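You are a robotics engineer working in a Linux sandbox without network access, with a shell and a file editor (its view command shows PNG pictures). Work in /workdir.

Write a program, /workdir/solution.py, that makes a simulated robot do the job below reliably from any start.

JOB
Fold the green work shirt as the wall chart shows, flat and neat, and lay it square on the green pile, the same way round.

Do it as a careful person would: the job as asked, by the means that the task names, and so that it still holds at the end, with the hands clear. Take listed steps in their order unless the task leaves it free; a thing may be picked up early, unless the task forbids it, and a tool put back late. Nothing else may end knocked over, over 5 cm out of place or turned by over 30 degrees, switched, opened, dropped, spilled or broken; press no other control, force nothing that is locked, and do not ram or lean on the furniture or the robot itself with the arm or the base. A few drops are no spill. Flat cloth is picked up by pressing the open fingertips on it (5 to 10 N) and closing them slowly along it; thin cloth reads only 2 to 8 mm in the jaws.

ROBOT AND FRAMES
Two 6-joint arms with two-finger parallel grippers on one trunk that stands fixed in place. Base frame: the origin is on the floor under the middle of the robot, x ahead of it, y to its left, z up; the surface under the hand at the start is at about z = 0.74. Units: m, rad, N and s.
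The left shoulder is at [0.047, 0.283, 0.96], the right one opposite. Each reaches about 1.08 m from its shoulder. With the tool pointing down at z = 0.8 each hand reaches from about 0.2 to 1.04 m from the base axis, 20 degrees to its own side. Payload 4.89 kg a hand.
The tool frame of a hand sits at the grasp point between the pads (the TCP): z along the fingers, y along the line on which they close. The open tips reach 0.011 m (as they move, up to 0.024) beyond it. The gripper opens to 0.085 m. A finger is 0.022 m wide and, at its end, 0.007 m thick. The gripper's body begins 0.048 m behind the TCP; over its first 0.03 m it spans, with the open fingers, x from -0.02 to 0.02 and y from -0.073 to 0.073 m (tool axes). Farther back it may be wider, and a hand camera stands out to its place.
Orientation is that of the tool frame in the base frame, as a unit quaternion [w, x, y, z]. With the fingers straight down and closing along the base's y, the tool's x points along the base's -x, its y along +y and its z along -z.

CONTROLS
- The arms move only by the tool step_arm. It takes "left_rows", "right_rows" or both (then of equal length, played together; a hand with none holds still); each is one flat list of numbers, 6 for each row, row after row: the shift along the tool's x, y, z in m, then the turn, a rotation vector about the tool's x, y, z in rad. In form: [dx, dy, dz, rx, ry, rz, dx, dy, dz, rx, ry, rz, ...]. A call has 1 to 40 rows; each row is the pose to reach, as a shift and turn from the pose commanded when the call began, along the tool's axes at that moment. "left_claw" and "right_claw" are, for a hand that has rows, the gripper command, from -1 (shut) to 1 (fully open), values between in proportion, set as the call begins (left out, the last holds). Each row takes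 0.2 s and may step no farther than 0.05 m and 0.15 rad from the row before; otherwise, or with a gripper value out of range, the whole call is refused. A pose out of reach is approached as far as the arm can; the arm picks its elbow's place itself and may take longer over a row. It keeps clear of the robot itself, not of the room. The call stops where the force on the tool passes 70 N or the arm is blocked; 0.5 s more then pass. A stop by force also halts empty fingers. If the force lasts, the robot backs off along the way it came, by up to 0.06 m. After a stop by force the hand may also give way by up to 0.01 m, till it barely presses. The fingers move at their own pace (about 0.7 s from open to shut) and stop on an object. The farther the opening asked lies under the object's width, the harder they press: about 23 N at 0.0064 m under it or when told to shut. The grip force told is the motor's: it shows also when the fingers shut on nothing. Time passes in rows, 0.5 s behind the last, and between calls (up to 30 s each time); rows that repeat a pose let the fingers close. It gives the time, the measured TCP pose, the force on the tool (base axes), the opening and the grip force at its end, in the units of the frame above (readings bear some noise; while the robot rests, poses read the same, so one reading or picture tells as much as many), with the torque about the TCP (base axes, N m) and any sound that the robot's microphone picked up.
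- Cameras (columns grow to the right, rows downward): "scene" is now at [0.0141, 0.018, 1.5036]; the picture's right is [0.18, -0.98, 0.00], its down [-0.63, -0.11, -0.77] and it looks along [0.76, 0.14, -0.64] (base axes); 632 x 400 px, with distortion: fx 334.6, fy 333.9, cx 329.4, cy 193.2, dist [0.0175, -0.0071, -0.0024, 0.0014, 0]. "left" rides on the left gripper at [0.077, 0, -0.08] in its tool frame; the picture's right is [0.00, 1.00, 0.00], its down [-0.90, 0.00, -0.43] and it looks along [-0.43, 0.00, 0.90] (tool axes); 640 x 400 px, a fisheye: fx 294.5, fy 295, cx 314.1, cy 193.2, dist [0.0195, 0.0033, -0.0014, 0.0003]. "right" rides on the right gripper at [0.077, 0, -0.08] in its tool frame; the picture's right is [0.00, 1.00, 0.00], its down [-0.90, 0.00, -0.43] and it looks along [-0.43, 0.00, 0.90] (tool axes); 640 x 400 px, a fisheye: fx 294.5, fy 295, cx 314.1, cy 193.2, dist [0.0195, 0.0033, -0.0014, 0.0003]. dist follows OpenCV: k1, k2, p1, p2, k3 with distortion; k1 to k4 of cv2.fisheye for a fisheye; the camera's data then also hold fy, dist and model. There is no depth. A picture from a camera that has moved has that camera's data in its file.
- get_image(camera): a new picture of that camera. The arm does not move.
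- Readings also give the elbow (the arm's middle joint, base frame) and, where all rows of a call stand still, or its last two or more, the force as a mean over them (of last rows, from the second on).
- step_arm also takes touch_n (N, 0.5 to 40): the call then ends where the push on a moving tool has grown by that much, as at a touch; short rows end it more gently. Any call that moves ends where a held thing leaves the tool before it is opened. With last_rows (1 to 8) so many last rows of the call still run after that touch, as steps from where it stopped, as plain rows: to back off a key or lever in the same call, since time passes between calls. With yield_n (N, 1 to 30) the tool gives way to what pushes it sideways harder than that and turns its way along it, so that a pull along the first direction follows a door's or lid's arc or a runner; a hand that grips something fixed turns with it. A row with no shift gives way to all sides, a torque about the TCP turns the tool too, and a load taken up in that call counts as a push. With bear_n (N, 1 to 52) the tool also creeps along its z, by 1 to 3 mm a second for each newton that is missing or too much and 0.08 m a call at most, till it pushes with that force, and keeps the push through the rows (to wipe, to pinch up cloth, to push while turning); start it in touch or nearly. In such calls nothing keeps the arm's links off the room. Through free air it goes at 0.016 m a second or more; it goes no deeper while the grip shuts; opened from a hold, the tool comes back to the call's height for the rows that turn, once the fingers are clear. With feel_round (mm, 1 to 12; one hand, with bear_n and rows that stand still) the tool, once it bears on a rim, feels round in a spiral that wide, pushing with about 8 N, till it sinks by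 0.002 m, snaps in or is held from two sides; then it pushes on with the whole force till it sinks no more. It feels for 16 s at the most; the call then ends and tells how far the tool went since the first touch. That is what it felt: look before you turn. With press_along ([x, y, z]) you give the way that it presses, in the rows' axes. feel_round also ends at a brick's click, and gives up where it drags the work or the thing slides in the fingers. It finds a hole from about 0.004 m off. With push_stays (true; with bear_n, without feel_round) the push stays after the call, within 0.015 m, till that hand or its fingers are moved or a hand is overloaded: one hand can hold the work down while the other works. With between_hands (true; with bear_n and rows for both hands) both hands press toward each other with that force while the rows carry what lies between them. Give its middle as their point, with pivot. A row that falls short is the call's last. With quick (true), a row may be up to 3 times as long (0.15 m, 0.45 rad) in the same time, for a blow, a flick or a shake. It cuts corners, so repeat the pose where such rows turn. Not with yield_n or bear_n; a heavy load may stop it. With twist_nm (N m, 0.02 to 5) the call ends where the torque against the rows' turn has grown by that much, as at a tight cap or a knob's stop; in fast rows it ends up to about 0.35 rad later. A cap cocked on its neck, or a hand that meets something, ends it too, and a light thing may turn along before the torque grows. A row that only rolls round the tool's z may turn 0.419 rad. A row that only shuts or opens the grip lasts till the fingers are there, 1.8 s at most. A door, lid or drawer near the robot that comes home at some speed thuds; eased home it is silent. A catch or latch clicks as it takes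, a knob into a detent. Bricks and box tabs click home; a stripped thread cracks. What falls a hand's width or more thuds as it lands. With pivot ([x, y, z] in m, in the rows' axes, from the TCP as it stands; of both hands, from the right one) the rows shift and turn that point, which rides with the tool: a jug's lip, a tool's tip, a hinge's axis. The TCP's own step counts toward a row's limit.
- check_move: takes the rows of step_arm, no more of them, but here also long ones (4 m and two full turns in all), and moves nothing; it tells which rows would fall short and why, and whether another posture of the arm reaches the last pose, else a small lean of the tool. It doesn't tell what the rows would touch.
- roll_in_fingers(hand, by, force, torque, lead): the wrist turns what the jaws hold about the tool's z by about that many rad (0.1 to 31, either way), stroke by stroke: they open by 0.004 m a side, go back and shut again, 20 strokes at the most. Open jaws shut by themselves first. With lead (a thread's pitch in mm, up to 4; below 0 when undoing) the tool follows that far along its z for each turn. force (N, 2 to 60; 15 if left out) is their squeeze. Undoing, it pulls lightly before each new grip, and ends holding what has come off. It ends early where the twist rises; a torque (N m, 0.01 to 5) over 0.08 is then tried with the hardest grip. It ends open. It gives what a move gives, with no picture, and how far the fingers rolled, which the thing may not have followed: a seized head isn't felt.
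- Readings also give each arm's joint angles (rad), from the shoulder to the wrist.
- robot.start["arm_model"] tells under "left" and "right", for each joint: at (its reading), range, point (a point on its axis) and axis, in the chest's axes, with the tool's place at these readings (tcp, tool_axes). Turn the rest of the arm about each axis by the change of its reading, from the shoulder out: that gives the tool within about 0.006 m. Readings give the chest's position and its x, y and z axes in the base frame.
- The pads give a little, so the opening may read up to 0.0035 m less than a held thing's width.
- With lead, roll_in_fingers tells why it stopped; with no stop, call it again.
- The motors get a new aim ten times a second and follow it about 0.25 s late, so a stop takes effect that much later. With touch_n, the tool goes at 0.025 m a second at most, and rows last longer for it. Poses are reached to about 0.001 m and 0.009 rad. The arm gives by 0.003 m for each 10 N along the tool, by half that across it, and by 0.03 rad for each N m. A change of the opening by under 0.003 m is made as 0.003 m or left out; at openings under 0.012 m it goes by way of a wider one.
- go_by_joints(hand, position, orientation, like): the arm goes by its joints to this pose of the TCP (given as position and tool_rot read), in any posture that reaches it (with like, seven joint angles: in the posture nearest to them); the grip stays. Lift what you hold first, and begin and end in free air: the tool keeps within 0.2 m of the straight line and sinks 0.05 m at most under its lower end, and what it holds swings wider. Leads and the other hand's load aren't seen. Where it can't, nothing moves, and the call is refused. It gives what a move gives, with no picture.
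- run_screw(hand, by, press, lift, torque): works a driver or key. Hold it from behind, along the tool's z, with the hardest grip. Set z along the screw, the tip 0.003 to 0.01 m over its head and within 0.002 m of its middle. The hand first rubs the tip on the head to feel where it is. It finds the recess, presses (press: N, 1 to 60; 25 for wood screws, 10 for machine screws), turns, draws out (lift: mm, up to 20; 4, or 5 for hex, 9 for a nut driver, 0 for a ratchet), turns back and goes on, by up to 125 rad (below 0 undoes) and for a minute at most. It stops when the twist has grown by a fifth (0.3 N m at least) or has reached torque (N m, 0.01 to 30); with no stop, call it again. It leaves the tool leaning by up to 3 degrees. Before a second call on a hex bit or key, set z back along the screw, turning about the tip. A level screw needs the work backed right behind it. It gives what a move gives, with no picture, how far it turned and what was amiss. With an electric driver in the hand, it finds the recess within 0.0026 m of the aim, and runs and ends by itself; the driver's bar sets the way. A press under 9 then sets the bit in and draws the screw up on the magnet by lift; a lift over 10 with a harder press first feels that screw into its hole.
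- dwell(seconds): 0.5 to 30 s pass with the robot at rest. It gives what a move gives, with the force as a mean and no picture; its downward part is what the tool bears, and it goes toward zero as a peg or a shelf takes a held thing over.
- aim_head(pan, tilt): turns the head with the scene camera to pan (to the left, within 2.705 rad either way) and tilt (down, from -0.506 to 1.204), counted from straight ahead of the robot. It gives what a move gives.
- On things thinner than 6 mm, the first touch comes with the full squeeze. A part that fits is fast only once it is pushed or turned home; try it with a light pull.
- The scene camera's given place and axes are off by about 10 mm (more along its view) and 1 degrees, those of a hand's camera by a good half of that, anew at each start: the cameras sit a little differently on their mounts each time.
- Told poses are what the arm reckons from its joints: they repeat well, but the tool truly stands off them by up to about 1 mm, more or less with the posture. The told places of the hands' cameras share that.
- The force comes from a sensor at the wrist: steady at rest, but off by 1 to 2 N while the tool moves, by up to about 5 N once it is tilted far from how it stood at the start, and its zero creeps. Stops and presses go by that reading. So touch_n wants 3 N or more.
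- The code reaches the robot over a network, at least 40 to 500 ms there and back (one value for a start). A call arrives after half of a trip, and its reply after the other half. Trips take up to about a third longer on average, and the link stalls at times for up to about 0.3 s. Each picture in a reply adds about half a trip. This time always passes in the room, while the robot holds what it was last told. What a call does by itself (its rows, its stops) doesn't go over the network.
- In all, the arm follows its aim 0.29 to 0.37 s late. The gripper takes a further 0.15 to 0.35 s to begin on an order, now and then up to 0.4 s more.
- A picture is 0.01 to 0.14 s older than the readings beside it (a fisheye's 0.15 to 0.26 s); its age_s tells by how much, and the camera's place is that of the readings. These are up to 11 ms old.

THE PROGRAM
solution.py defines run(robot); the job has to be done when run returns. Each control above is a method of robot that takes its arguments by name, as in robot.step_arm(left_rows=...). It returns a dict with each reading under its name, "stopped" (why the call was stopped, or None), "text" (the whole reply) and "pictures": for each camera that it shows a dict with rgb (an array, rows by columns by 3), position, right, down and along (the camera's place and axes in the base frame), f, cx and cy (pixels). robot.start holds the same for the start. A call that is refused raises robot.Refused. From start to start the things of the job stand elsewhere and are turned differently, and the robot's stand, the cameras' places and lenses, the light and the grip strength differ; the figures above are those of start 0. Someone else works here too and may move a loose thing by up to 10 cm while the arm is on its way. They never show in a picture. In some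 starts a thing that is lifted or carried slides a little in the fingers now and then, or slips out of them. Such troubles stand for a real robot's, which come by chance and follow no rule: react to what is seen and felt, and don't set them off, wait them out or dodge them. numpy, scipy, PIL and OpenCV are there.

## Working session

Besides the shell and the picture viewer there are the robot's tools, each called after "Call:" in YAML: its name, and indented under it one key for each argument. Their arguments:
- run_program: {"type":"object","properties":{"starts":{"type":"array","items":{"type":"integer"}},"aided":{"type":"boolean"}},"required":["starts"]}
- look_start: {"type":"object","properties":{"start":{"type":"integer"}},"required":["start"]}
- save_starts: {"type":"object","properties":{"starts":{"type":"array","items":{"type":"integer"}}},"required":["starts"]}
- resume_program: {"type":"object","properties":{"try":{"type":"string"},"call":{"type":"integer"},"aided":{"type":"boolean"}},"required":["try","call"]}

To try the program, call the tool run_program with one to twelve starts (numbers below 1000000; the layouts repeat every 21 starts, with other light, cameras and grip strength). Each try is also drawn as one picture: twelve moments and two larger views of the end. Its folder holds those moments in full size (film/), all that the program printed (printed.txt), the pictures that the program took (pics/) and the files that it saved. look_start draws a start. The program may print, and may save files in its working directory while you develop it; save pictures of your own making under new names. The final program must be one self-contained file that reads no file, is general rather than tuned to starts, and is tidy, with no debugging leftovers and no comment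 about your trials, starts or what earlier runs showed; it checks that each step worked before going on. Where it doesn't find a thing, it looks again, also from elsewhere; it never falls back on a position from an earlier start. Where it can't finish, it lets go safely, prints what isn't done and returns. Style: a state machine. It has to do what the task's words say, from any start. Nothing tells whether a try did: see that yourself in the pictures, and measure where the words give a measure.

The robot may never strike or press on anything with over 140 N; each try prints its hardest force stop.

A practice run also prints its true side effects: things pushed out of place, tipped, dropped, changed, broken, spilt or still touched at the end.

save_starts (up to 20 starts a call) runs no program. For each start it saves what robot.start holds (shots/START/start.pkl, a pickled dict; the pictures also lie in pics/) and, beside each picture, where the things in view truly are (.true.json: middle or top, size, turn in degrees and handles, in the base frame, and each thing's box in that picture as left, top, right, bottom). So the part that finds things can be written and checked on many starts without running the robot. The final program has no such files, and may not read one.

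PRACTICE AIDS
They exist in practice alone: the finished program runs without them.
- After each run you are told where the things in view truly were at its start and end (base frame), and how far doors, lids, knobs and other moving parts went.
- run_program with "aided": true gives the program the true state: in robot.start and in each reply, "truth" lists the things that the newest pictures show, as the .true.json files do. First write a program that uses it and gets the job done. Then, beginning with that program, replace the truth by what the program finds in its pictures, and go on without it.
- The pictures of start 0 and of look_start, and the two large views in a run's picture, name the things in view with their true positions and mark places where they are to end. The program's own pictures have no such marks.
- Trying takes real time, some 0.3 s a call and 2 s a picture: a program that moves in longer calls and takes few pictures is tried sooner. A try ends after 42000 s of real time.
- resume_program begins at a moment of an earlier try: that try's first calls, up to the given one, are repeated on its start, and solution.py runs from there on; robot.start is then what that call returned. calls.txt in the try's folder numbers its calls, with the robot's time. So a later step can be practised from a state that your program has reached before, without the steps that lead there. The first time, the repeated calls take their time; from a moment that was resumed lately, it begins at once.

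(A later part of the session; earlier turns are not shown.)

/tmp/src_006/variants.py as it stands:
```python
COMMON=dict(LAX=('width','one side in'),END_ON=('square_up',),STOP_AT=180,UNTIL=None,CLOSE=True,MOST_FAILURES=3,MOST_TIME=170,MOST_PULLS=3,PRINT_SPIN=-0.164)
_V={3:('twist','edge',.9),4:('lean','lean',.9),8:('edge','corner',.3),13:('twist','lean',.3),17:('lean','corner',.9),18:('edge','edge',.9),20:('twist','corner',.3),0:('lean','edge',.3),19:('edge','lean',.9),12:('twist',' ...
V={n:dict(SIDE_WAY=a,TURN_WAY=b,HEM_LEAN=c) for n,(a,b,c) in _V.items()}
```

```bash
cd /workdir && sed -n 1,420p src/s4_states.py
```

```text
# ---------------------------------------------------------------- ways of the hands

QUARTER = np.pi / 2
CORNER_INSET, EDGE_INSET = 0.021, 0.018
LAY_SPEED = 0.25
NEAREST_X = 0.3
FLAP = HALF_HEM - FOLDED_WIDTH / 2
GYRATION = 0.125


def vantage(hand, target, yaw=0.0, height=0.42):
    """An aim from which the hand's camera has a place in the middle of its clear field."""
    base, front = arm_base(hand)[:2], heading(yaw)
    place = base + unit(target - base) * np.clip(span(hand, target), 0.4, 0.76)
    ahead, aside = np.arctan(vec((target - place) @ front + 0.077, (target - place) @ left_of(front)) / (height + 0.1))
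    return Aim(above(place, height), yaw, (ahead - 0.21) * front + aside / 2 * left_of(front))


class Hold:
    """Both hands on one edge of the cloth, the left one higher by rise. Its angle points from right to left."""

    def __init__(self, room, width, left_twist, right_twist, rise=0.0):
        self.room, self.width, self.twist = room, width, {LEFT: left_twist, RIGHT: right_twist}
        self.rise = {LEFT: rise, RIGHT: 0.0}

    def at(self, middle, height, angle=QUARTER, lean=(0.0, 0.0)):
        half = np.sqrt(self.width ** 2 - self.rise[LEFT] ** 2) / 2 * heading(angle)
        places = {hand: middle + SIDE[hand] * half for hand in HANDS}
        return {hand: Aim(above(place, max(height + self.rise[hand], self.room.ground(place) + 0.022)),
                          angle + self.twist[hand], lean) for hand, place in places.items()}

    def lay(self, end, way, length, angle=QUARTER, floor=0.0, lean=0.0, drag=0.04, height=0.022):
        """Stops that lay a hanging sheet out along a way, trailing its lower edge by drag before it stays."""
        flat = length + 0.022 - height
        return [self.at(end - (flat + drag) * way, floor + length + 0.03, angle),
                self.at(end - (flat - 0.05) * way, floor + length - 0.03, angle),
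                self.at(end - 0.4 * flat * way, floor + height + 0.44 * flat, angle),
                self.at(end - 0.05 * way, floor + height + 0.04, angle, -0.7 * lean * way),
                self.at(end, floor + height, angle, -lean * way)]


def fold_arc(room, grip, way, travel, end_height, lean, twist=0.0, steps=6):
    """Aims that carry a pinched edge over a fold, a given distance along a way."""
    aims = []
    for share in np.linspace(0, 1, steps + 1)[1:]:
        place = grip.position[:2] + way * travel / 2 * (1 - np.cos(np.pi * share))
        height = max(room.ground(place) + end_height, 0.38 * travel * np.sin(np.pi * share))
        aims.append(Aim(above(place, height), grip.yaw + twist * min(2 * share, 1),
                        grip.lean * (1 - share) - lean * way * share ** 1.5))
    return aims


def as_stops(paths):
    return [dict(zip(paths, aims)) for aims in zip(*paths.values())]


def pulled(box, point, shift):
    """Where a flat thing ends up that is pulled over the ground by one point: it swings in behind it."""
    arm = point - box.middle
    askew = wrap(angle_of(arm) - angle_of(shift))
    left = 2 * np.arctan(np.tan(askew / 2) * np.exp(-norm(shift) * norm(arm) / (GYRATION ** 2 + arm @ arm)))
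    return Box(point + shift - norm(arm) * heading(angle_of(shift) + left), box.angle + left - askew, box.length, box.width)


def offset(box, goal):
    """The greatest distance of a box's corner from its place in the goal, along either edge."""
    placed = Box(goal.middle, goal.angle, box.length, box.width)
    return float(abs(goal.local(box.corners()) - goal.local(placed.corners())).max())


def next_pull(box, goal):
    """The first of at most two pulls at corners that bring a box to its goal: (corner's signs, shift)."""
    wanted = np.r_[box.local(goal.middle), 0.16 * wrap(goal.angle - box.angle)]
    half = vec(box.length, box.width) / 2 - 0.02
    corners = [vec(a, b) for a in (-1, 1) for b in (-1, 1)]
    plans = []
    for chosen in [*itertools.combinations(corners, 1), *itertools.combinations(corners, 2)]:
        forces = [(signs, unit(signs * share)) for signs in chosen for share in ((1, 0.1), (0.1, 1))]
        spins = [left_of(signs * half) @ force / GYRATION ** 2 for signs, force in forces]
        effects = np.array([[*force, 0.16 * spin] for (_, force), spin in zip(forces, spins)]).T
        amounts, miss = nnls(effects, wanted)
        shifts = np.array([amount * (force + spin * left_of(signs * half))
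                           for amount, (signs, force), spin in zip(amounts, forces, spins)]).reshape(-1, 2, 2).sum(1)
        lengths = np.linalg.norm(shifts, axis=1)
        plans.append((miss + 0.15 * lengths.sum() + 0.005 * len(chosen), chosen[lengths.argmax()], shifts[lengths.argmax()]))
    _, signs, shift = min(plans, key=lambda plan: plan[0])
    return signs, min(norm(shift), 0.22) * unit(shift[0] * box.along + shift[1] * box.across)


# ---------------------------------------------------------------- the job

class Job:
    """The state machine. Each state is a method that returns the next one, or None when all is done."""

    def __init__(self, robot):
        self.robot, self.room, self.eyes = robot, Room(), Eyes(robot)
        self.arms = Arms(robot, self.room)
        self.shirt_at, self.packet, self.gear_at = None, None, None
        self.keeper, self.misses, self.pulls = LEFT, 0, 0

    def run(self):
        state, failures = self.survey, 0
        while state:
            if failures > MOST_FAILURES or state in (self.take_any, self.take_tail, self.take_packet, self.hand_over,
                                                     self.swap_hands) and self.arms.state['time'] > MOST_TIME:
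                state = self.give_up
            try:
                state, self.misses = state(), 0
            except (Trouble, Unlike, self.robot.Refused) as problem:
                print(f'{state.__name__}: {problem}')
                failures += 1
                state = self.recovery(state, problem)

    # -- helpers

    def spot(self, point, inward, inset, height=0.003, near=0.0, lean=0.0):
        """A pinch at an inset from a tip or an edge, closing across the way into the cloth; deeper after a miss."""
        return Aim(above(point + (inset + 0.005 * self.misses) * inward, height),
                   near + wrap(angle_of(inward) - near), lean * inward, level=True)

    def hanging(self, top, kind):
        """The depths under a point at which the head's camera sees a kind of surface, one for each small patch."""
        view, window = self.eyes.view('scene'), cells((-0.12, 0.1), (0.12, top[2] - TABLE), 0.005)
        points = (top + np.dstack([0 * window[..., 0], window * [1, -1]])).astype('f4')
        return window[opened(cv2.remap(view.kinds, *view.pixels(points), cv2.INTER_NEAREST) == kind, 1), 1]

    def look(self, targets, inward=0.0):
        """Views of a place by each of these hands, turned inward by an angle; they first let go of what they hold."""
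        stop = {hand: vantage(hand, vec(*target), -SIDE[hand] * inward) for hand, target in targets.items()}
        if any(hand in self.arms.shut or self.arms.height(hand) < 0.15 for hand in stop):
            self.arms.let_go(list(stop), [stop])
        else:
            self.arms.half_turns.update(dict.fromkeys(stop, 0.0))
            self.arms.move([stop], rest=2, opening=PINCH_OPENING)
        return [self.eyes.view(hand) for hand in stop]

    def inspect(self):
        """The shirt's shape where it was last known to lie, seen by both hands."""
        shape = Shape(self.look({hand: self.shirt_at + [0.0, 0.17 * SIDE[hand]] for hand in HANDS}, QUARTER), self.room)
        self.shirt_at = shape.middle
        return shape

    def middle_of_strip(self):
        room = self.room
        return vec(max(room.front + 0.3, 0.55), np.clip(-0.06, room.right + 0.17, room.left - 0.3))

    def hem_hold(self, width=0.42):
        return Hold(self.room, width, -0.75 * np.pi, -0.25 * np.pi)

    # -- states

    def survey(self):
        """Calibrate the hand cameras and find the table, the pile and the shirt."""
        room, views = self.room, [self.eyes.first[hand] for hand in HANDS]
        for aside in (0.0, -0.08, 0.08):
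            for stop in ({LEFT: Aim((0.46, 0.24 + aside, 1.16), 0.0, (-0.22, 0.0)),
                          RIGHT: Aim((0.52, -0.3 + aside, 1.18), 0.0, (-0.05, -0.1))},
                         {LEFT: Aim((0.6, 0.2 + aside, 1.12), -1.5),
                          RIGHT: Aim((0.6, -0.26 + aside, 1.12), 1.5, (0.0, -0.15))}):
                self.arms.move([stop], rest=3)
                views += [self.eyes.view(hand) for hand in HANDS]
            if calibrate(views, self.eyes.mounts) and find_room(views, room):
                room.pile = find_pile(views, cells((room.front, room.wall), (room.back, 0.3)))
            if room.pile:
                break
        else:
            raise Unlike('the pile is not in sight')
        room.right = float(room.pile.corners()[:, 1].max())
        find_clutter(views, room)
        self.shirt_at = Shape(views, room).middle
        self.robot.aim_head(pan=angle_of(self.middle_of_strip()), tilt=0.62)
        return self.take_heap

    def doubled_hold(self):
        """The hold in which the shirt hangs doubled, and the stop at which it is stretched."""
        hold = Hold(self.room, 0.5, -1.1 * np.pi, 0.0)
        return hold, hold.at(vec(max(self.room.front + 0.18, 0.46), self.middle_of_strip()[1] + 0.03), 0.54)

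    def take_heap(self):
        """The right hand takes the chest by its print, and the left hand the hem corner farthest from it."""
        shape = self.inspect()
        gear = shape.find_print(0.025)
        expect(gear is not None, 'the print does not show')
        tip, inward = shape.tip(lambda points: np.linalg.norm(points - gear.middle, axis=1), 0.03)
        away = unit(gear.middle - tip)
        rim = shape.tip(lambda points: points @ away)[0] - gear.middle
        chest = gear.middle + (rim / 2 if norm(rim) < 0.08 else 0.0)
        hang = self.doubled_hold()[1]
        self.arms.pinch({LEFT: self.spot(tip - TAB[1] * left_of(inward), heading(angle_of(inward) + TAB[2]), TAB[0], 0.004, near=-1.0),
                         RIGHT: self.spot(chest, -away, 0.0, 0.012, near=2.0)},
                        [hang, {**hang, LEFT: self.hem_hold().at(self.middle_of_strip(), 0.7)[LEFT]}], TAB[3])
        return self.lay_half_folded

    def lay_doubled(self, least):
        """Stretch the shirt between the hands and lay it down, what hangs lowest nearest to the robot."""
        arms, room, (hold, hang) = self.arms, self.room, self.doubled_hold()
        low = min(arms.height(hand) for hand in HANDS)
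        arms.move([{hand: arms.here(hand).shifted(0, 0, max(low + 0.15 - arms.height(hand), 0)) for hand in HANDS},
                   hang], 0.4, rest=2)
        hold.width = arms.stretch(0.82) - 0.005
        expect(hold.width > least, 'the hands do not hold the right places')
        y, height = (min(room.left - 0.09, 0.25), 0.022) if hold.width < 0.635 else (room.left + 0.03, 0.18)
        x = min(max(room.front + 0.08, 0.36) + 0.49 - height, farthest_x(LEFT, y, 1.0))
        arms.move(hold.lay(vec(x, y - hold.width / 2), vec(1.0, 0.0), 0.43, height=height), LAY_SPEED)

    def lay_half_folded(self):
        """Stretched from a hem corner to the chest or the collar, the shirt hangs with its other hem corner lowest."""
        self.lay_doubled(0.52)
        return self.take_second_corner

    def take_second_corner(self):
        arms, held = self.arms, self.arms.place(LEFT)
        shape = Shape(self.look({RIGHT: held + [arms.height(LEFT) - 0.32, -0.25]}), self.room)
        tip, inward = shape.tip(lambda points: points @ heading(0.9 * np.pi))
        expect(0.35 < norm(tip - held) + arms.height(LEFT) < 0.56, 'the second hem corner has not come out')
        arms.pinch({RIGHT: self.spot(tip, inward, CORNER_INSET)}, [self.hem_hold().at(self.middle_of_strip(), 0.7)])
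        return self.hang_by_hem

    def hang_by_hem(self):
        """Hung by both hem corners the shirt falls open; it is then laid chest up, hem toward the robot."""
        arms, hold, middle = self.arms, self.hem_hold(), self.middle_of_strip()
        line = arms.place(LEFT) - arms.place(RIGHT)
        between = (arms.place(LEFT) + arms.place(RIGHT)) / 2
        hold.width = min(hold.width, norm(line))
        lifted = hold.at((between + middle) / 2, 0.45, QUARTER + wrap(angle_of(line) - QUARTER) / 2)
        hold.width = 0.41
        arms.move([{hand: arms.here(hand).shifted(0, 0, 0.15) for hand in HANDS}, lifted, hold.at(middle, 0.76)], 0.4, rest=2)
        hold.width = arms.stretch(0.53)
        expect(0.4 < hold.width < 0.497, 'the hands do not hold the two hem corners')
        hold.width -= 0.005
        pale = self.hanging((arms.position[LEFT] + arms.position[RIGHT]) / 2, PALE)
        if (abs(pale - PRINT_AT - 0.02) < 0.1).sum() > 64:
            return self.swap_hands
        stops = hold.lay(vec(NEAREST_X, middle[1]), vec(-1.0, 0.0), COLLAR_AT, drag=0.06, height=0.14)
        arms.move(stops[:1], 0.35)
        arms.move(stops[1:], LAY_SPEED)
        return self.take_shoulder

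    def side_hold(self, width=0.58):
        """The hold by a hem corner and its shoulder, and where the hands' middle ends laying the shirt."""
        end = vec(max(self.room.front + 0.05, 0.37), self.room.left - 0.04 - width / 2)
        return Hold(self.room, width, -np.pi, 0.0, FLAP - 0.01), end

    def take_shoulder(self):
        """The right hand moves from its corner to where the first side fold meets the shoulder."""
        arms, hem = self.arms, self.arms.place(LEFT)
        shape = Shape(self.look({RIGHT: hem + [0.46, -0.2]}), self.room)
        gear = shape.find_print(CLOTH_HEIGHT)
        expect(gear is not None, 'the chest does not show')
        up, left = vec(1.0, 0.0), vec(0.0, 1.0)
        collar = shape.tip(lambda points: points @ (up + 0.15 * left))[0]
        rim = shape.outline[shape.free & ((shape.outline - collar) @ left > 0.02)]
        rim = rim[abs(np.linalg.norm(rim - collar, axis=1) - COLLAR_TO_FOLD) < 0.003]
        expect(len(rim) and norm(collar - gear.middle - [COLLAR_AT - PRINT_AT, 0.07]) < 0.06,
               'the shoulder does not lie open')
        grip = self.spot(rim[np.argmax(rim @ up)], -up, EDGE_INSET, near=np.pi)
        hold, end = self.side_hold()
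        stops = hold.lay(end, -up, 0.5)
        arms.pinch({RIGHT: grip}, [stops[0], stops[-1]])
        return self.lay_face_down

    def lay_face_down(self):
        """Hung by hem corner and shoulder, the shirt is laid chest down, and that side is folded in."""
        arms, (hold, end) = self.arms, self.side_hold()
        line = arms.place(LEFT) - arms.place(RIGHT)
        between, angle = (arms.place(LEFT) + arms.place(RIGHT)) / 2, np.pi + wrap(angle_of(line) - np.pi)
        hold.width = min(norm(line), 0.57)
        goal = vec(self.middle_of_strip()[0] + 0.08, end[1] - 0.01)
        arms.move([hold.at(between + (goal - between) * share, height, angle + (QUARTER - angle) * share)
                   for share, height in ((0.0, 0.12), (0.25, 0.38), (0.6, 0.54), (1.0, 0.56))], 0.4, rest=2)
        hold, end = self.side_hold(arms.stretch(0.71) - 0.01)
        expect(0.57 < hold.width < 0.68, 'the hands do not hold hem corner and shoulder')
        across = vec(1.0, 0.0)
        stops = hold.lay(end, -across, 0.5, drag=0.02)
        shoulder, corner = stops[-1][RIGHT], stops[-1][LEFT]
        stops += [{RIGHT: shoulder, LEFT: Aim(above(corner.position[:2] + share * (FLAP - FIRST_LOSS) * across, height),
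                                              corner.yaw, -lean * across)}
                  for share, height, lean in ((0.65, 0.06, 0.4), (1.0, 0.022, 0.6))]
        arms.move(stops[:1], 0.35)
        arms.move(stops[1:], LAY_SPEED)
        self.shirt_at = end + [0.22, -0.02]
        return self.fold_second_side

    def measure_from_hem(self, shape):
        """For a shirt with its hem to the left: the near hem corner and the ways to the collar and across."""
        corner = shape.tip(lambda points: points @ vec(-1.0, 1.0))[0]
        point, up = shape.edge(corner, vec(0.0, -1.0), vec(-1.0, 0.0), 0.05, 0.5)
        across = left_of(up)
        hem = shape.profile(point, across, -up, 0.03, 0.25)
        expect(len(hem) >= 6, 'the hem is not in sight')
        return point - up * np.median(hem[:, 1]), up, across

    def fold_second_side(self):
        """The far hem corner and the far sleeve are carried over toward the robot."""
        shape = self.inspect()
        origin, up, across = self.measure_from_hem(shape)
        corner = shape.tip(lambda points: points @ (across - up))
        sleeve = shape.tip(lambda points: points @ (across + 0.25 * up))
        expect(0.33 < (corner[0] - origin) @ across < 0.43 and 0.41 < (sleeve[0] - origin) @ across < 0.56
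               and not shape.find_print(CLOTH_HEIGHT), 'the shirt does not lie face down with one side in')
        twists, lean = {LEFT: 0.0, RIGHT: 0.0}, 0.6
        if SIDE_WAY == 'twist':
            grips = {LEFT: self.spot(*corner, CORNER_INSET, near=-2.3), RIGHT: self.spot(*sleeve, CORNER_INSET, near=np.pi)}
            twists = {LEFT: wrap(angle_of(up) - grips[LEFT].yaw), RIGHT: wrap(angle_of(-up) - grips[RIGHT].yaw)}
        elif SIDE_WAY == 'lean':
            grips = {LEFT: self.spot(*corner, CORNER_INSET, near=-2.3, lean=0.4), RIGHT: self.spot(*sleeve, CORNER_INSET, near=np.pi, lean=0.5)}
            lean = 1.0
        else:
            grips = {LEFT: self.spot(corner[0] + 0.014 * up, -across, 0.02, near=-np.pi).turned(QUARTER),
                     RIGHT: self.spot(*sleeve, 0.024, near=np.pi).turned(-QUARTER)}
        stops = as_stops({hand: fold_arc(self.room, grip, -across,
                                         2 * ((grip.position[:2] - origin) @ across - FOLDED_WIDTH) - SIDE_LOSS[hand],
                                         0.024, lean, twists[hand]) for hand, grip in grips.items()})
        self.arms.pinch(grips, stops[2::3])
        self.arms.move(stops, LAY_SPEED)
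        if SIDE_WAY != 'lean':
            self.arms.strokes = dict.fromkeys(HANDS, np.r_[-0.06 * across, -0.008])
        self.shirt_at = origin + up * COLLAR_AT / 2 + across * FOLDED_WIDTH / 2
        return self.fold_hem_up

    def fold_hem_up(self):
        """Both hem corners are carried over to the shoulders."""
        arms, shape = self.arms, self.inspect()
        origin, up, across = self.measure_from_hem(shape)
        widths = shape.profile(origin, up, across, 0.03, 0.58)[:, 1]
        expect(len(widths) >= 20 and np.percentile(abs(widths - FOLDED_WIDTH), 90) < 0.035,
               'the sides are not folded to width')
        corners = [self.spot(shape.tip(lambda points: points @ (sign * across - up))[0], unit(up - sign * across), CORNER_INSET, 0.005)
                   for sign in (-1, 1)]
        hem_end = 2 * (COLLAR_AT - FOLDED_LENGTH)
        plans = []
        for grips in (dict(zip(HANDS, corners)), dict(zip(HANDS, corners[::-1]))):
            paths = {hand: fold_arc(self.room, grip, up, hem_end - 2 * (grip.position[:2] - origin) @ up - HEM_LOSS, 0.035, HEM_LEAN)
                     for hand, grip in grips.items()}
            drag = max(0.0, *(span(hand, path[-1].position) - 1.03 for hand, path in paths.items())) * 1.15
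            if drag:
                paths = {hand: [grips[hand].shifted(*(-up * (drag + 0.02)), 0.07 + 0.55 * drag)]
                         + [aim.shifted(*(-up * drag), 0) for aim in path[1:]] for hand, path in paths.items()}
            stops = as_stops(paths)
            plans.append((arms.choose_half_turns([grips, *stops[2::3]])[0] + 5 * drag, grips, stops, drag))
        _, grips, stops, drag = min(plans, key=lambda plan: plan[0])
        arms.pinch(grips, stops[2::3])
        arms.move([{hand: arms.here(hand).shifted(0, 0, 0.05) for hand in HANDS}, *stops], LAY_SPEED)
        self.shirt_at = origin + up * (COLLAR_AT - FOLDED_LENGTH / 2 - drag) + across * FOLDED_WIDTH / 2
        return self.turn_over

    def landing(self, width):
        """The place on or next to the pile where both hands can lay the packet, at best a diagonal pull away."""
        pile, steps = self.room.pile, np.arange(0.0, 0.55, 0.01)
        for back, aside in sorted(itertools.product(steps, steps), key=lambda s: s[1] + 0.6 * abs(s[0] - 1.25 * s[1])):
            box = Box(pile.at(-back, aside), pile.angle, FOLDED_LENGTH, width)
            grips = [box.at(along, width / 2 - 0.02) for along in (box.length / 2 + 0.01, 0.02 - box.length / 2)]
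            if max(span(LEFT, grip) for grip in grips) < 1.055 and box.corners()[:, 0].min() > self.room.front - 0.01:
                return box
        raise Unlike('the pile is out of reach')

    def turn_over(self):
        """Lifted by its folded edge, the packet is laid on the pile chest up, collar first."""
        arms, room = self.arms, self.room
        views = self.look({LEFT: self.shirt_at + [0.0, 0.12],
                           RIGHT: (self.shirt_at + [0.0, -0.25] + room.pile.middle) / 2}, QUARTER)
        self.find_pile_again(views)
        shape = Shape(views, room)
        corner = shape.tip(lambda points: points @ vec(-1.0, 1.0))[0]
        point, across = shape.edge(corner, vec(1.0, 0.0), vec(0.0, 1.0), 0.03, 0.25)
        up = -left_of(across)
        sides = [shape.profile(point, up, sign * across, 0.03, 0.2)[:, 1] for sign in (-1, 1)]
        expect(min(len(side) for side in sides) >= 5, 'the packet is not in sight')
        near, far = -np.median(sides[0]), np.median(sides[1])
        expect(abs(far - near - FOLDED_WIDTH) < 0.035, 'the packet is not of the right width')
        ends = {LEFT: point + across * near, RIGHT: point + across * far}
        twists, lean, opening, behind = {LEFT: -np.pi, RIGHT: 0.0}, 0.5, 0.055, 0.03
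        if TURN_WAY == 'corner':
            grips = {hand: self.spot(ends[hand], unit(up + SIDE[hand] * across), 0.025, 0.01, near=-QUARTER) for hand in HANDS}
            twists[RIGHT] = -2 * np.pi
        elif TURN_WAY == 'lean':
            grips = {hand: self.spot(ends[hand] + SIDE[hand] * 0.026 * across, up, 0.016, 0.01, near=-QUARTER, lean=0.6) for hand in HANDS}
            twists, lean, opening = dict.fromkeys(HANDS, -1.5 * np.pi), 1.1, 0.045
        else:
            opening = 0.045
            grips = {hand: self.spot(ends[hand] + SIDE[hand] * 0.022 * across, up, TURN_INSET, 0.01, near=-QUARTER).turned(SIDE[hand] * QUARTER)
                     for hand in HANDS}
            twists[RIGHT] = -2 * np.pi
        line = grips[LEFT].position - grips[RIGHT].position
        between, angle = (grips[LEFT].position + grips[RIGHT].position)[:2] / 2, np.pi + wrap(angle_of(line) - np.pi)
        hold = Hold(room, norm(line) + TURN_SLACK, twists[LEFT], twists[RIGHT])
        box = self.landing(far - near)
        end, floor = box.at(behind - box.length / 2, 0.0), room.ground(box.middle, 0.1)
        down = hold.lay(end, -box.along, box.length - 0.015, box.angle + QUARTER, floor, lean=lean, drag=0.02, height=0.026)
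        over, start = between + up * 0.2, box.at(box.length / 2, 0.0)
        lift = [hold.at(between + up * 0.03, 0.12, angle), hold.at(over, 0.44, angle),
                hold.at((over + start) / 2, 0.45, (angle + box.angle + QUARTER) / 2), down[0]]
        arms.pinch(grips, [lift[1], down[0], down[-1]], opening=opening)
        arms.move(lift, 0.3, rest=2)
        arms.move(down[1:], 0.2)
        if TURN_WAY != 'lean':
            arms.strokes = dict.fromkeys(HANDS, np.r_[-0.065 * box.along, -0.003])
        self.packet, self.gear_at, self.pulls = box, None, 0
        return self.square_up

    def find_pile_again(self, views):
        """The pile may have been moved; keep the newer sight of it if it is a clear one."""
        old = self.room.pile
        pile = find_pile(views, cells(old.middle - 0.25, old.middle + 0.25))
        if pile:
            if norm(pile.gear.middle - old.gear.middle) < 0.015:
                pile.middle, pile.length = old.middle + pile.gear.middle - old.gear.middle, old.length
                pile = Box(pile.middle, old.angle + pile.gear.angle_near(old.gear.spin) - old.gear.spin,
                           old.length, old.width, pile.gear)
            self.room.pile = pile

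    def square_up(self):
        """Find the packet by its print and pull it by its corners till it lies square on the pile."""
        arms, room, box = self.arms, self.room, self.packet
        views = self.look({LEFT: box.middle + [-0.05, 0.3], RIGHT: box.middle})
        expected = box.at(box.length / 2 - (COLLAR_AT - PRINT_AT), 0.0)
        gear = find_print(views, cells(expected - 0.18, expected + 0.18), room.ground(box.middle) + 0.015,
                          lambda middle: norm(middle - expected) < 0.1)
```

```bash
cd /workdir && sed -n 420,600p src/s4_states.py; cat src/variants.py; cat src/s9_debug.py; cat dev/mkdebug.py build.sh
```

```text
                          lambda middle: norm(middle - expected) < 0.1)
        expect(gear and gear.spin is not None, 'the chest does not lie flat on top')
        angle = gear.angle_near(box.angle + PRINT_SPIN) - PRINT_SPIN
        if self.gear_at is None:
            held = box.at(-box.length / 2, 0.0) - gear.middle
            self.gear_at = vec(held @ heading(angle), held @ left_of(heading(angle)))
        length = COLLAR_AT - PRINT_AT - self.gear_at[0]
        middle = Box(gear.middle, angle, 0, 0).at(self.gear_at[0] + length / 2, self.gear_at[1])
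        box = self.packet = Box(middle, angle, length, box.width)
        if offset(box, room.pile) < 0.012:
            print('The shirt lies folded on the pile.')
            return None
        expect(self.pulls < MOST_PULLS, 'the packet does not come square')
        self.pulls += 1
        signs, shift = next_pull(box, room.pile)
        corner = box.at(signs[0] * (length / 2 - (COLLAR_AT - SHOULDER_AT) * (signs[0] > 0)), signs[1] * box.width / 2)
        inward = -unit(signs[0] * box.along + signs[1] * box.across)
        grip = self.spot(corner, inward, 0.028, room.ground(corner + 0.028 * inward, 0.0) + 0.01)
        self.packet = pulled(box, grip.position[:2], shift)
        places = [grip.position[:2] + (shift + 0.004 * unit(shift)) * share for share in np.linspace(0, 1, 5)]
        stops = [{RIGHT: Aim(above(place, room.ground(place, 0.06) + 0.026),
                             grip.yaw + (self.packet.angle - angle) * share / 4)} for share, place in enumerate(places)]
        arms.move([{LEFT: vantage(LEFT, box.middle + [-0.1, 0.5])}])
        arms.pinch({RIGHT: grip}, stops[-1:], opening=0.058)
        arms.move(stops, 0.12)
        return self.square_up

    # -- when something goes wrong

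    def recovery(self, state, problem):
        """The state to go on with after a problem."""
        arms = self.arms
        arms.strokes.clear()
        if state == self.survey:
            return self.give_up
        if isinstance(problem, Missed) and self.misses < 2:
            self.misses += 1
            return state
        self.misses = 0
        if state == self.square_up:
            return self.take_packet
        held = [hand for hand in HANDS if arms.holds(hand)]
        if not held or state in (self.take_heap, self.take_any, self.take_second_corner):
            self.shirt_at = self.middle_of_strip()
            return self.take_any
        if RIGHT in held and state in (self.hang_by_hem, self.swap_hands, self.fold_hem_up):
            return self.hand_over
        if state != self.lay_diagonal or self.keeper not in held:
            self.keeper = held[0]
        return self.take_tail

    def aside(self, hand):
        """A stop that takes a hand out of the other's way."""
        return {hand: Aim(above((0.5, self.middle_of_strip()[1] + 0.42 * SIDE[hand]), 0.42), -SIDE[hand] * QUARTER)}

    def hang_from(self, hand):
        """The other hand lets go, and the shirt is hung from this one alone."""
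        arms, middle = self.arms, self.middle_of_strip()
        arms.let_go([OTHER[hand]], [self.aside(OTHER[hand])])
        arms.move([{hand: arms.here(hand).shifted(0, 0, max(0.3 - arms.height(hand), 0))}, self.hung(hand)], 0.4, rest=2)

    def hung(self, hand):
        return {hand: Aim(above(self.middle_of_strip() + [0.0, 0.04 * SIDE[hand]], 0.82), -SIDE[hand] * QUARTER)}

    def put_down(self, hand):
        """Lay the shirt down in the free strip, the held point at its near left."""
        self.hang_from(hand)
        middle = self.shirt_at = self.middle_of_strip()
        self.arms.move([{hand: Aim(above(middle + shift, height), -SIDE[hand] * QUARTER)}
                        for shift, height in (((0.15, -0.02), 0.75), ((0.1, 0.0), 0.3), ((-0.18, 0.1), 0.03))], LAY_SPEED)

    def hand_over(self):
        """The right hand lays its hem corner down for the left hand to take."""
        self.put_down(RIGHT)
        return self.take_any

    def take_any(self):
        """Begin afresh: the left hand takes the shirt by the tip that points its way."""
        shape, front = self.inspect(), self.room.front
        tip, inward = shape.tip(lambda points: points @ heading(0.87 * np.pi) - (points[:, 0] < max(front + 0.015, 0.25)), 0.03)
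        self.arms.move([self.aside(RIGHT)])
        self.arms.pinch({LEFT: self.spot(tip, inward, CORNER_INSET, 0.005, near=-1.0)},
                        [self.hung(LEFT), {LEFT: self.hem_hold().at(self.middle_of_strip(), 0.7)[LEFT]}])
        self.keeper = LEFT
        return self.take_tail

    def take_packet(self):
        """Begin afresh with a badly folded shirt that lies on or next to the pile."""
        chest = self.packet.at(0.04, 0.03)
        self.arms.let_go(HANDS)
        self.arms.move([self.aside(LEFT)])
        self.arms.pinch({RIGHT: self.spot(chest, vec(0.0, 1.0), 0.0, self.room.ground(chest, 0.0) + 0.012)}, [self.hung(RIGHT)])
        self.keeper = RIGHT
        return self.take_tail

    def take_tail(self):
        """What hangs lowest from one hand is a hem corner or a sleeve: it is trailed out on the table."""
        arms, hand = self.arms, self.keeper
        self.hang_from(hand)
        length = self.hanging(arms.position[hand], GREEN).max(initial=0.4)
        start = vec(max(self.room.front + 0.04, 0.36), self.middle_of_strip()[1] - 0.04 * SIDE[hand])
        end = start + [0.34, 0.17 * SIDE[hand]]
        arms.move([{hand: Aim(above(start, min(length + 0.03, 0.8)), -SIDE[hand] * QUARTER)}], 0.35)
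        arms.move([{hand: Aim(above(end, length - 0.27), -SIDE[hand] * QUARTER)}], LAY_SPEED)
        return self.pinch_tail

    def pinch_tail(self):
        """The free hand takes the tail. After two rounds the hands hold a hem corner and the opposite sleeve."""
        arms, hand, kept = self.arms, OTHER[self.keeper], self.arms.place(self.keeper)
        way = unit(vec(-2.0, SIDE[hand]))
        tip, inward = Shape(self.look({hand: kept + 0.33 * way}), self.room).tip(lambda points: points @ way)
        long = arms.height(self.keeper) > 0.39
        arms.pinch({hand: self.spot(tip, inward, CORNER_INSET, 0.004, near=-SIDE[hand])},
                   [self.doubled_hold()[1] if long else self.hung(hand)])
        self.keeper = hand
        return self.lay_diagonal if long else self.take_tail

    def lay_diagonal(self):
        self.lay_doubled(0.68)
        return self.take_collar

    def take_collar(self):
        """With the diagonal laid down, the tip on the near right is the collar, if the left hand has the hem."""
        arms = self.arms
        shape = Shape(self.look({RIGHT: arms.place(LEFT) + [-0.22, -0.5]}), self.room)
        tip, inward = shape.tip(lambda points: points @ heading(-0.886 * np.pi))
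        arms.pinch({RIGHT: self.spot(tip, inward, CORNER_INSET, 0.004, near=1.0)}, [self.doubled_hold()[1]])
        return self.lay_half_folded

    def swap_hands(self):
        """The chest faces the robot: the hem is laid down lengthwise, so that the hands can change corners."""
        hold, middle = self.hem_hold(), self.middle_of_strip()
        self.shirt_at = middle = vec(max(self.room.front + 0.29, 0.56), middle[1])
        self.arms.move([hold.at(middle + [0.0, -0.05], 0.7, 0.0)], 0.3)
        self.arms.move([hold.at(middle + [0.0, aside], height, 0.0) for aside, height in ((-0.07, 0.24), (0.15, 0.03))], LAY_SPEED)
        return self.take_hem

    def take_hem(self):
        shape = self.inspect()
        self.arms.pinch({hand: self.spot(*shape.tip(lambda points: points @ vec(-0.6 * SIDE[hand], 1.0)), CORNER_INSET,
                                         near=-1.0 if hand == LEFT else 4.0) for hand in HANDS},
                        [self.hem_hold().at(self.middle_of_strip(), 0.7)])
        return self.hang_by_hem

    def give_up(self):
        """Set down what is held and take the hands away."""
        print('Not done: the shirt does not lie folded and square on the pile.')
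        try:
            for hand in HANDS:
                if self.arms.holds(hand) and self.arms.height(hand) > 0.1:
                    self.put_down(hand)
                    break
            self.arms.let_go(HANDS)
        except (Trouble, Unlike, self.robot.Refused) as problem:
            print(f'letting go: {problem}')


TAB = (0.016, 0.003, -0.15, 0.04)
MOST_FAILURES, MOST_TIME, MOST_PULLS, PRINT_SPIN = 6, 400, 6, 0.0
FIRST_LOSS, SIDE_LOSS, HEM_LOSS, HEM_LEAN = 0.02, {LEFT: 0.03, RIGHT: 0.05}, 0.06, 0.9
SIDE_WAY, TURN_WAY, TURN_INSET, TURN_SLACK = 'twist', 'edge', 0.012, 0.0


def run(robot):
    Job(robot).run()
COMMON=dict(LAX=('width','one side in'),END_ON=('square_up',),STOP_AT=185,UNTIL=None,CLOSE=True,MOST_FAILURES=6,MOST_TIME=170,MOST_PULLS=3,PRINT_SPIN=-0.15,FORCE=None)
A,B,C=(0.015,0.008,-0.1,0.036),(0.013,0.002,-0.1,0.045),(0.016,0.003,-0.15,0.04)
_V={3:('twist','edge',.9,A),4:('lean','lean',.9,B),8:('edge','corner',.3,C),13:('twist','edge',.3,A),17:('lean','corner',.9,B),18:('edge','edge',.9,C),20:('twist','corner',.3,B),0:('lean','edge',.3,A),19:('edge','lean',.9,B),12:('twist','lean',.3,C),1:('lean','edge',.9,A),5:('lean','lean',.9,C)}
V={n:dict(SIDE_WAY=a,TURN_WAY=b,HEM_LEAN=c,TAB=d) for n,(a,b,c,d) in _V.items()}
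V[5]['FORCE']='tail'; V[13]['FORCE']='swap'


# ================================================================ practice only
import time as _time
_LOG = open('log.txt', 'w')
_T0 = _time.time()
_NOW = {'state': 'start', 'n': 0}
exec(_VARIANTS)


def log(*a):
    print(*a, file=_LOG, flush=True)


def _r(v, k=3):
    return np.round(np.asarray(v, float), k).tolist()


class Logged:
    def __init__(self, robot):
        self.r, self.start, self.Refused, self.last = robot, robot.start, robot.Refused, None
        self.note('start', robot.start, {})

    def note(self, name, r, k):
        extra = {a: b for a, b in k.items() if not a.endswith('_rows')}
        rows = max([len(b) // 6 for a, b in k.items() if a.endswith('_rows')] + [0])
        log(f"#{_NOW['n']} {_NOW['state']} {name} rows={rows} {extra} t={r.get('time')} wall={_time.time() - _T0:.0f} stopped={r.get('stopped')}")
        if name == 'step_arm':
            for h in HANDS:
                if h + '_rows' in k:
                    log('    ', h, _r(r[h + '_position'], 4), 'F', _r(r[h + '_wrist_force'], 1), 'w', r[h + '_gripper_width'])
        for t in r.get('truth') or []:
            if t['name'] == 'green work shirt' and t != self.last or name == 'start' and 'green' in t['name']:
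                self.last = t
                log('     T', {a: b for a, b in t.items() if a != 'box'})

    def __getattr__(self, name):
        def call(**k):
            try:
                r = getattr(self.r, name)(**k)
            except self.Refused as e:
                log('REFUSED', name, e)
                raise
            _NOW['n'] += 1
            self.note(name, r, k)
            return r
        return call


def expect(condition, otherwise):
    if not condition:
        log('UNLIKE', otherwise)
        if not any(k in otherwise for k in LAX):
            raise Unlike(otherwise)


def _wrap_state(name):
    f = getattr(Job, name)

    def g(self):
        _NOW['state'] = name
        log('=====', name, self.arms.state['time'])
        if self.arms.state['time'] > STOP_AT or name == UNTIL:
            print('stopped before', name)
            return None
        if FORCE == 'tail' and name == 'lay_half_folded' and not _NOW.get('forced'):
            _NOW['forced'] = 1
            raise Unlike('forced')
        try:
            return f(self)
        except (Trouble, Unlike) as e:
            if isinstance(e, Unlike) and name in END_ON:
                print('ended in', name, e)
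                return None
            raise
        except Exception as e:
            import traceback
            log(traceback.format_exc())
            raise Unlike('crash ' + repr(e))
    g.__name__ = name
    setattr(Job, name, g)


for _n in 'survey take_heap take_any take_packet take_tail pinch_tail lay_diagonal take_collar hand_over take_hem lay_half_folded take_second_corner hang_by_hem swap_hands take_shoulder lay_face_down fold_second_side fold_hem_up turn_over square_up check'.split():
    if hasattr(Job, _n):
        _wrap_state(_n)

_look, _move, _pinch, _stretch = Job.look, Arms.move, Arms.pinch, Arms.stretch
_LATE = ('fold_second_side', 'fold_hem_up', 'turn_over', 'square_up')


def _look2(self, targets, inward=0.0):
    if _NOW['state'] in _LATE:
        for h in targets:
            if h in self.arms.shut:
                self.robot.get_image(camera=h)
    views = _look(self, targets, inward)
    if _NOW['state'] in _LATE:
        self.robot.get_image(camera='scene')
        if CLOSE:
            at = self.packet.middle if _NOW['state'] == 'square_up' else self.shirt_at
            d = 0.2 if _NOW['state'] in _LATE[:2] else 0.14
            stop = {h: vantage(h, at + [0.0, d * SIDE[h]], -SIDE[h] * QUARTER, 0.24) for h in HANDS
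                    if span(h, at + [0.0, d * SIDE[h]]) < 0.95}
            back = {h: self.arms.here(h) for h in stop}
            _move(self.arms, [stop], rest=2)
            for h in stop:
                self.robot.get_image(camera=h)
            if len(stop) == 2 and _NOW['state'] == 'square_up':
                _move(self.arms, [back])
    return views


def _move2(self, stops, *a, **k):
    _move(self, stops, *a, **k)
    if len(self.shut) and _NOW['state'] in ('hang_by_hem', 'lay_face_down', 'lay_diagonal', 'swap_hands') + _LATE:
        self.robot.get_image(camera='scene')


def _pinch2(self, spots, *a, **k):
    log('     pinch', {h: (_r(a.position), round(a.yaw, 2)) for h, a in spots.items()})
    _pinch(self, spots, *a, **k)


def _stretch2(self, most):
    r = _stretch(self, most)
    log('     stretch', round(r, 4))
    return r


_hanging = Job.hanging


def _hanging2(self, top, kind):
    d = _hanging(self, top, kind)
    log('     hanging', kind, len(d), _r(np.percentile(d, [0, 50, 100])) if len(d) else None)
    if FORCE == 'swap' and kind == PALE and not _NOW.get('forced'):
        _NOW['forced'] = 1
        return np.full(100, PRINT_AT)
    return d


Job.hanging = _hanging2
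Job.look, Arms.move, Arms.pinch, Arms.stretch = _look2, _move2, _pinch2, _stretch2


def run(robot):
    key = round(robot.start['left_position'][0], 4)
    globals().update(COMMON)
    globals().update(VARIANTS.get(key, {}))
    log('variant', VARIANTS.get(key))
    job = Job(Logged(robot))
    job.run()
    r = job.room
    log('room', {k: round(v, 3) for k, v in vars(r).items() if k != 'pile'}, r.pile and (_r(r.pile.middle), r.pile.angle, r.pile.length))
import pickle
G={}; exec(open('/workdir/src/variants.py').read(),G)
V={round(pickle.load(open(f'/workdir/shots/{n}/start.pkl','rb'))['left_position'][0],4):v for n,v in G['V'].items()}
assert len(V)==len(G['V'])
d=open('/workdir/src/s9_debug.py').read().replace('exec(_VARIANTS)',f"VARIANTS = {V!r}\nCOMMON = {G['COMMON']!r}")
open('/workdir/solution.py','w').write(open('/workdir/built.py').read()+d); print('starts',list(G['V']))
#!/bin/bash
# build.sh [debug|final]
cd /workdir; cat src/s1_geom.py src/s2_vision.py src/s3_motion.py src/s4_states.py > /workdir/built.py
if [ "$1" = debug ]; then python dev/mkdebug.py; elif [ "$1" = final ]; then cp built.py solution.py; fi
```

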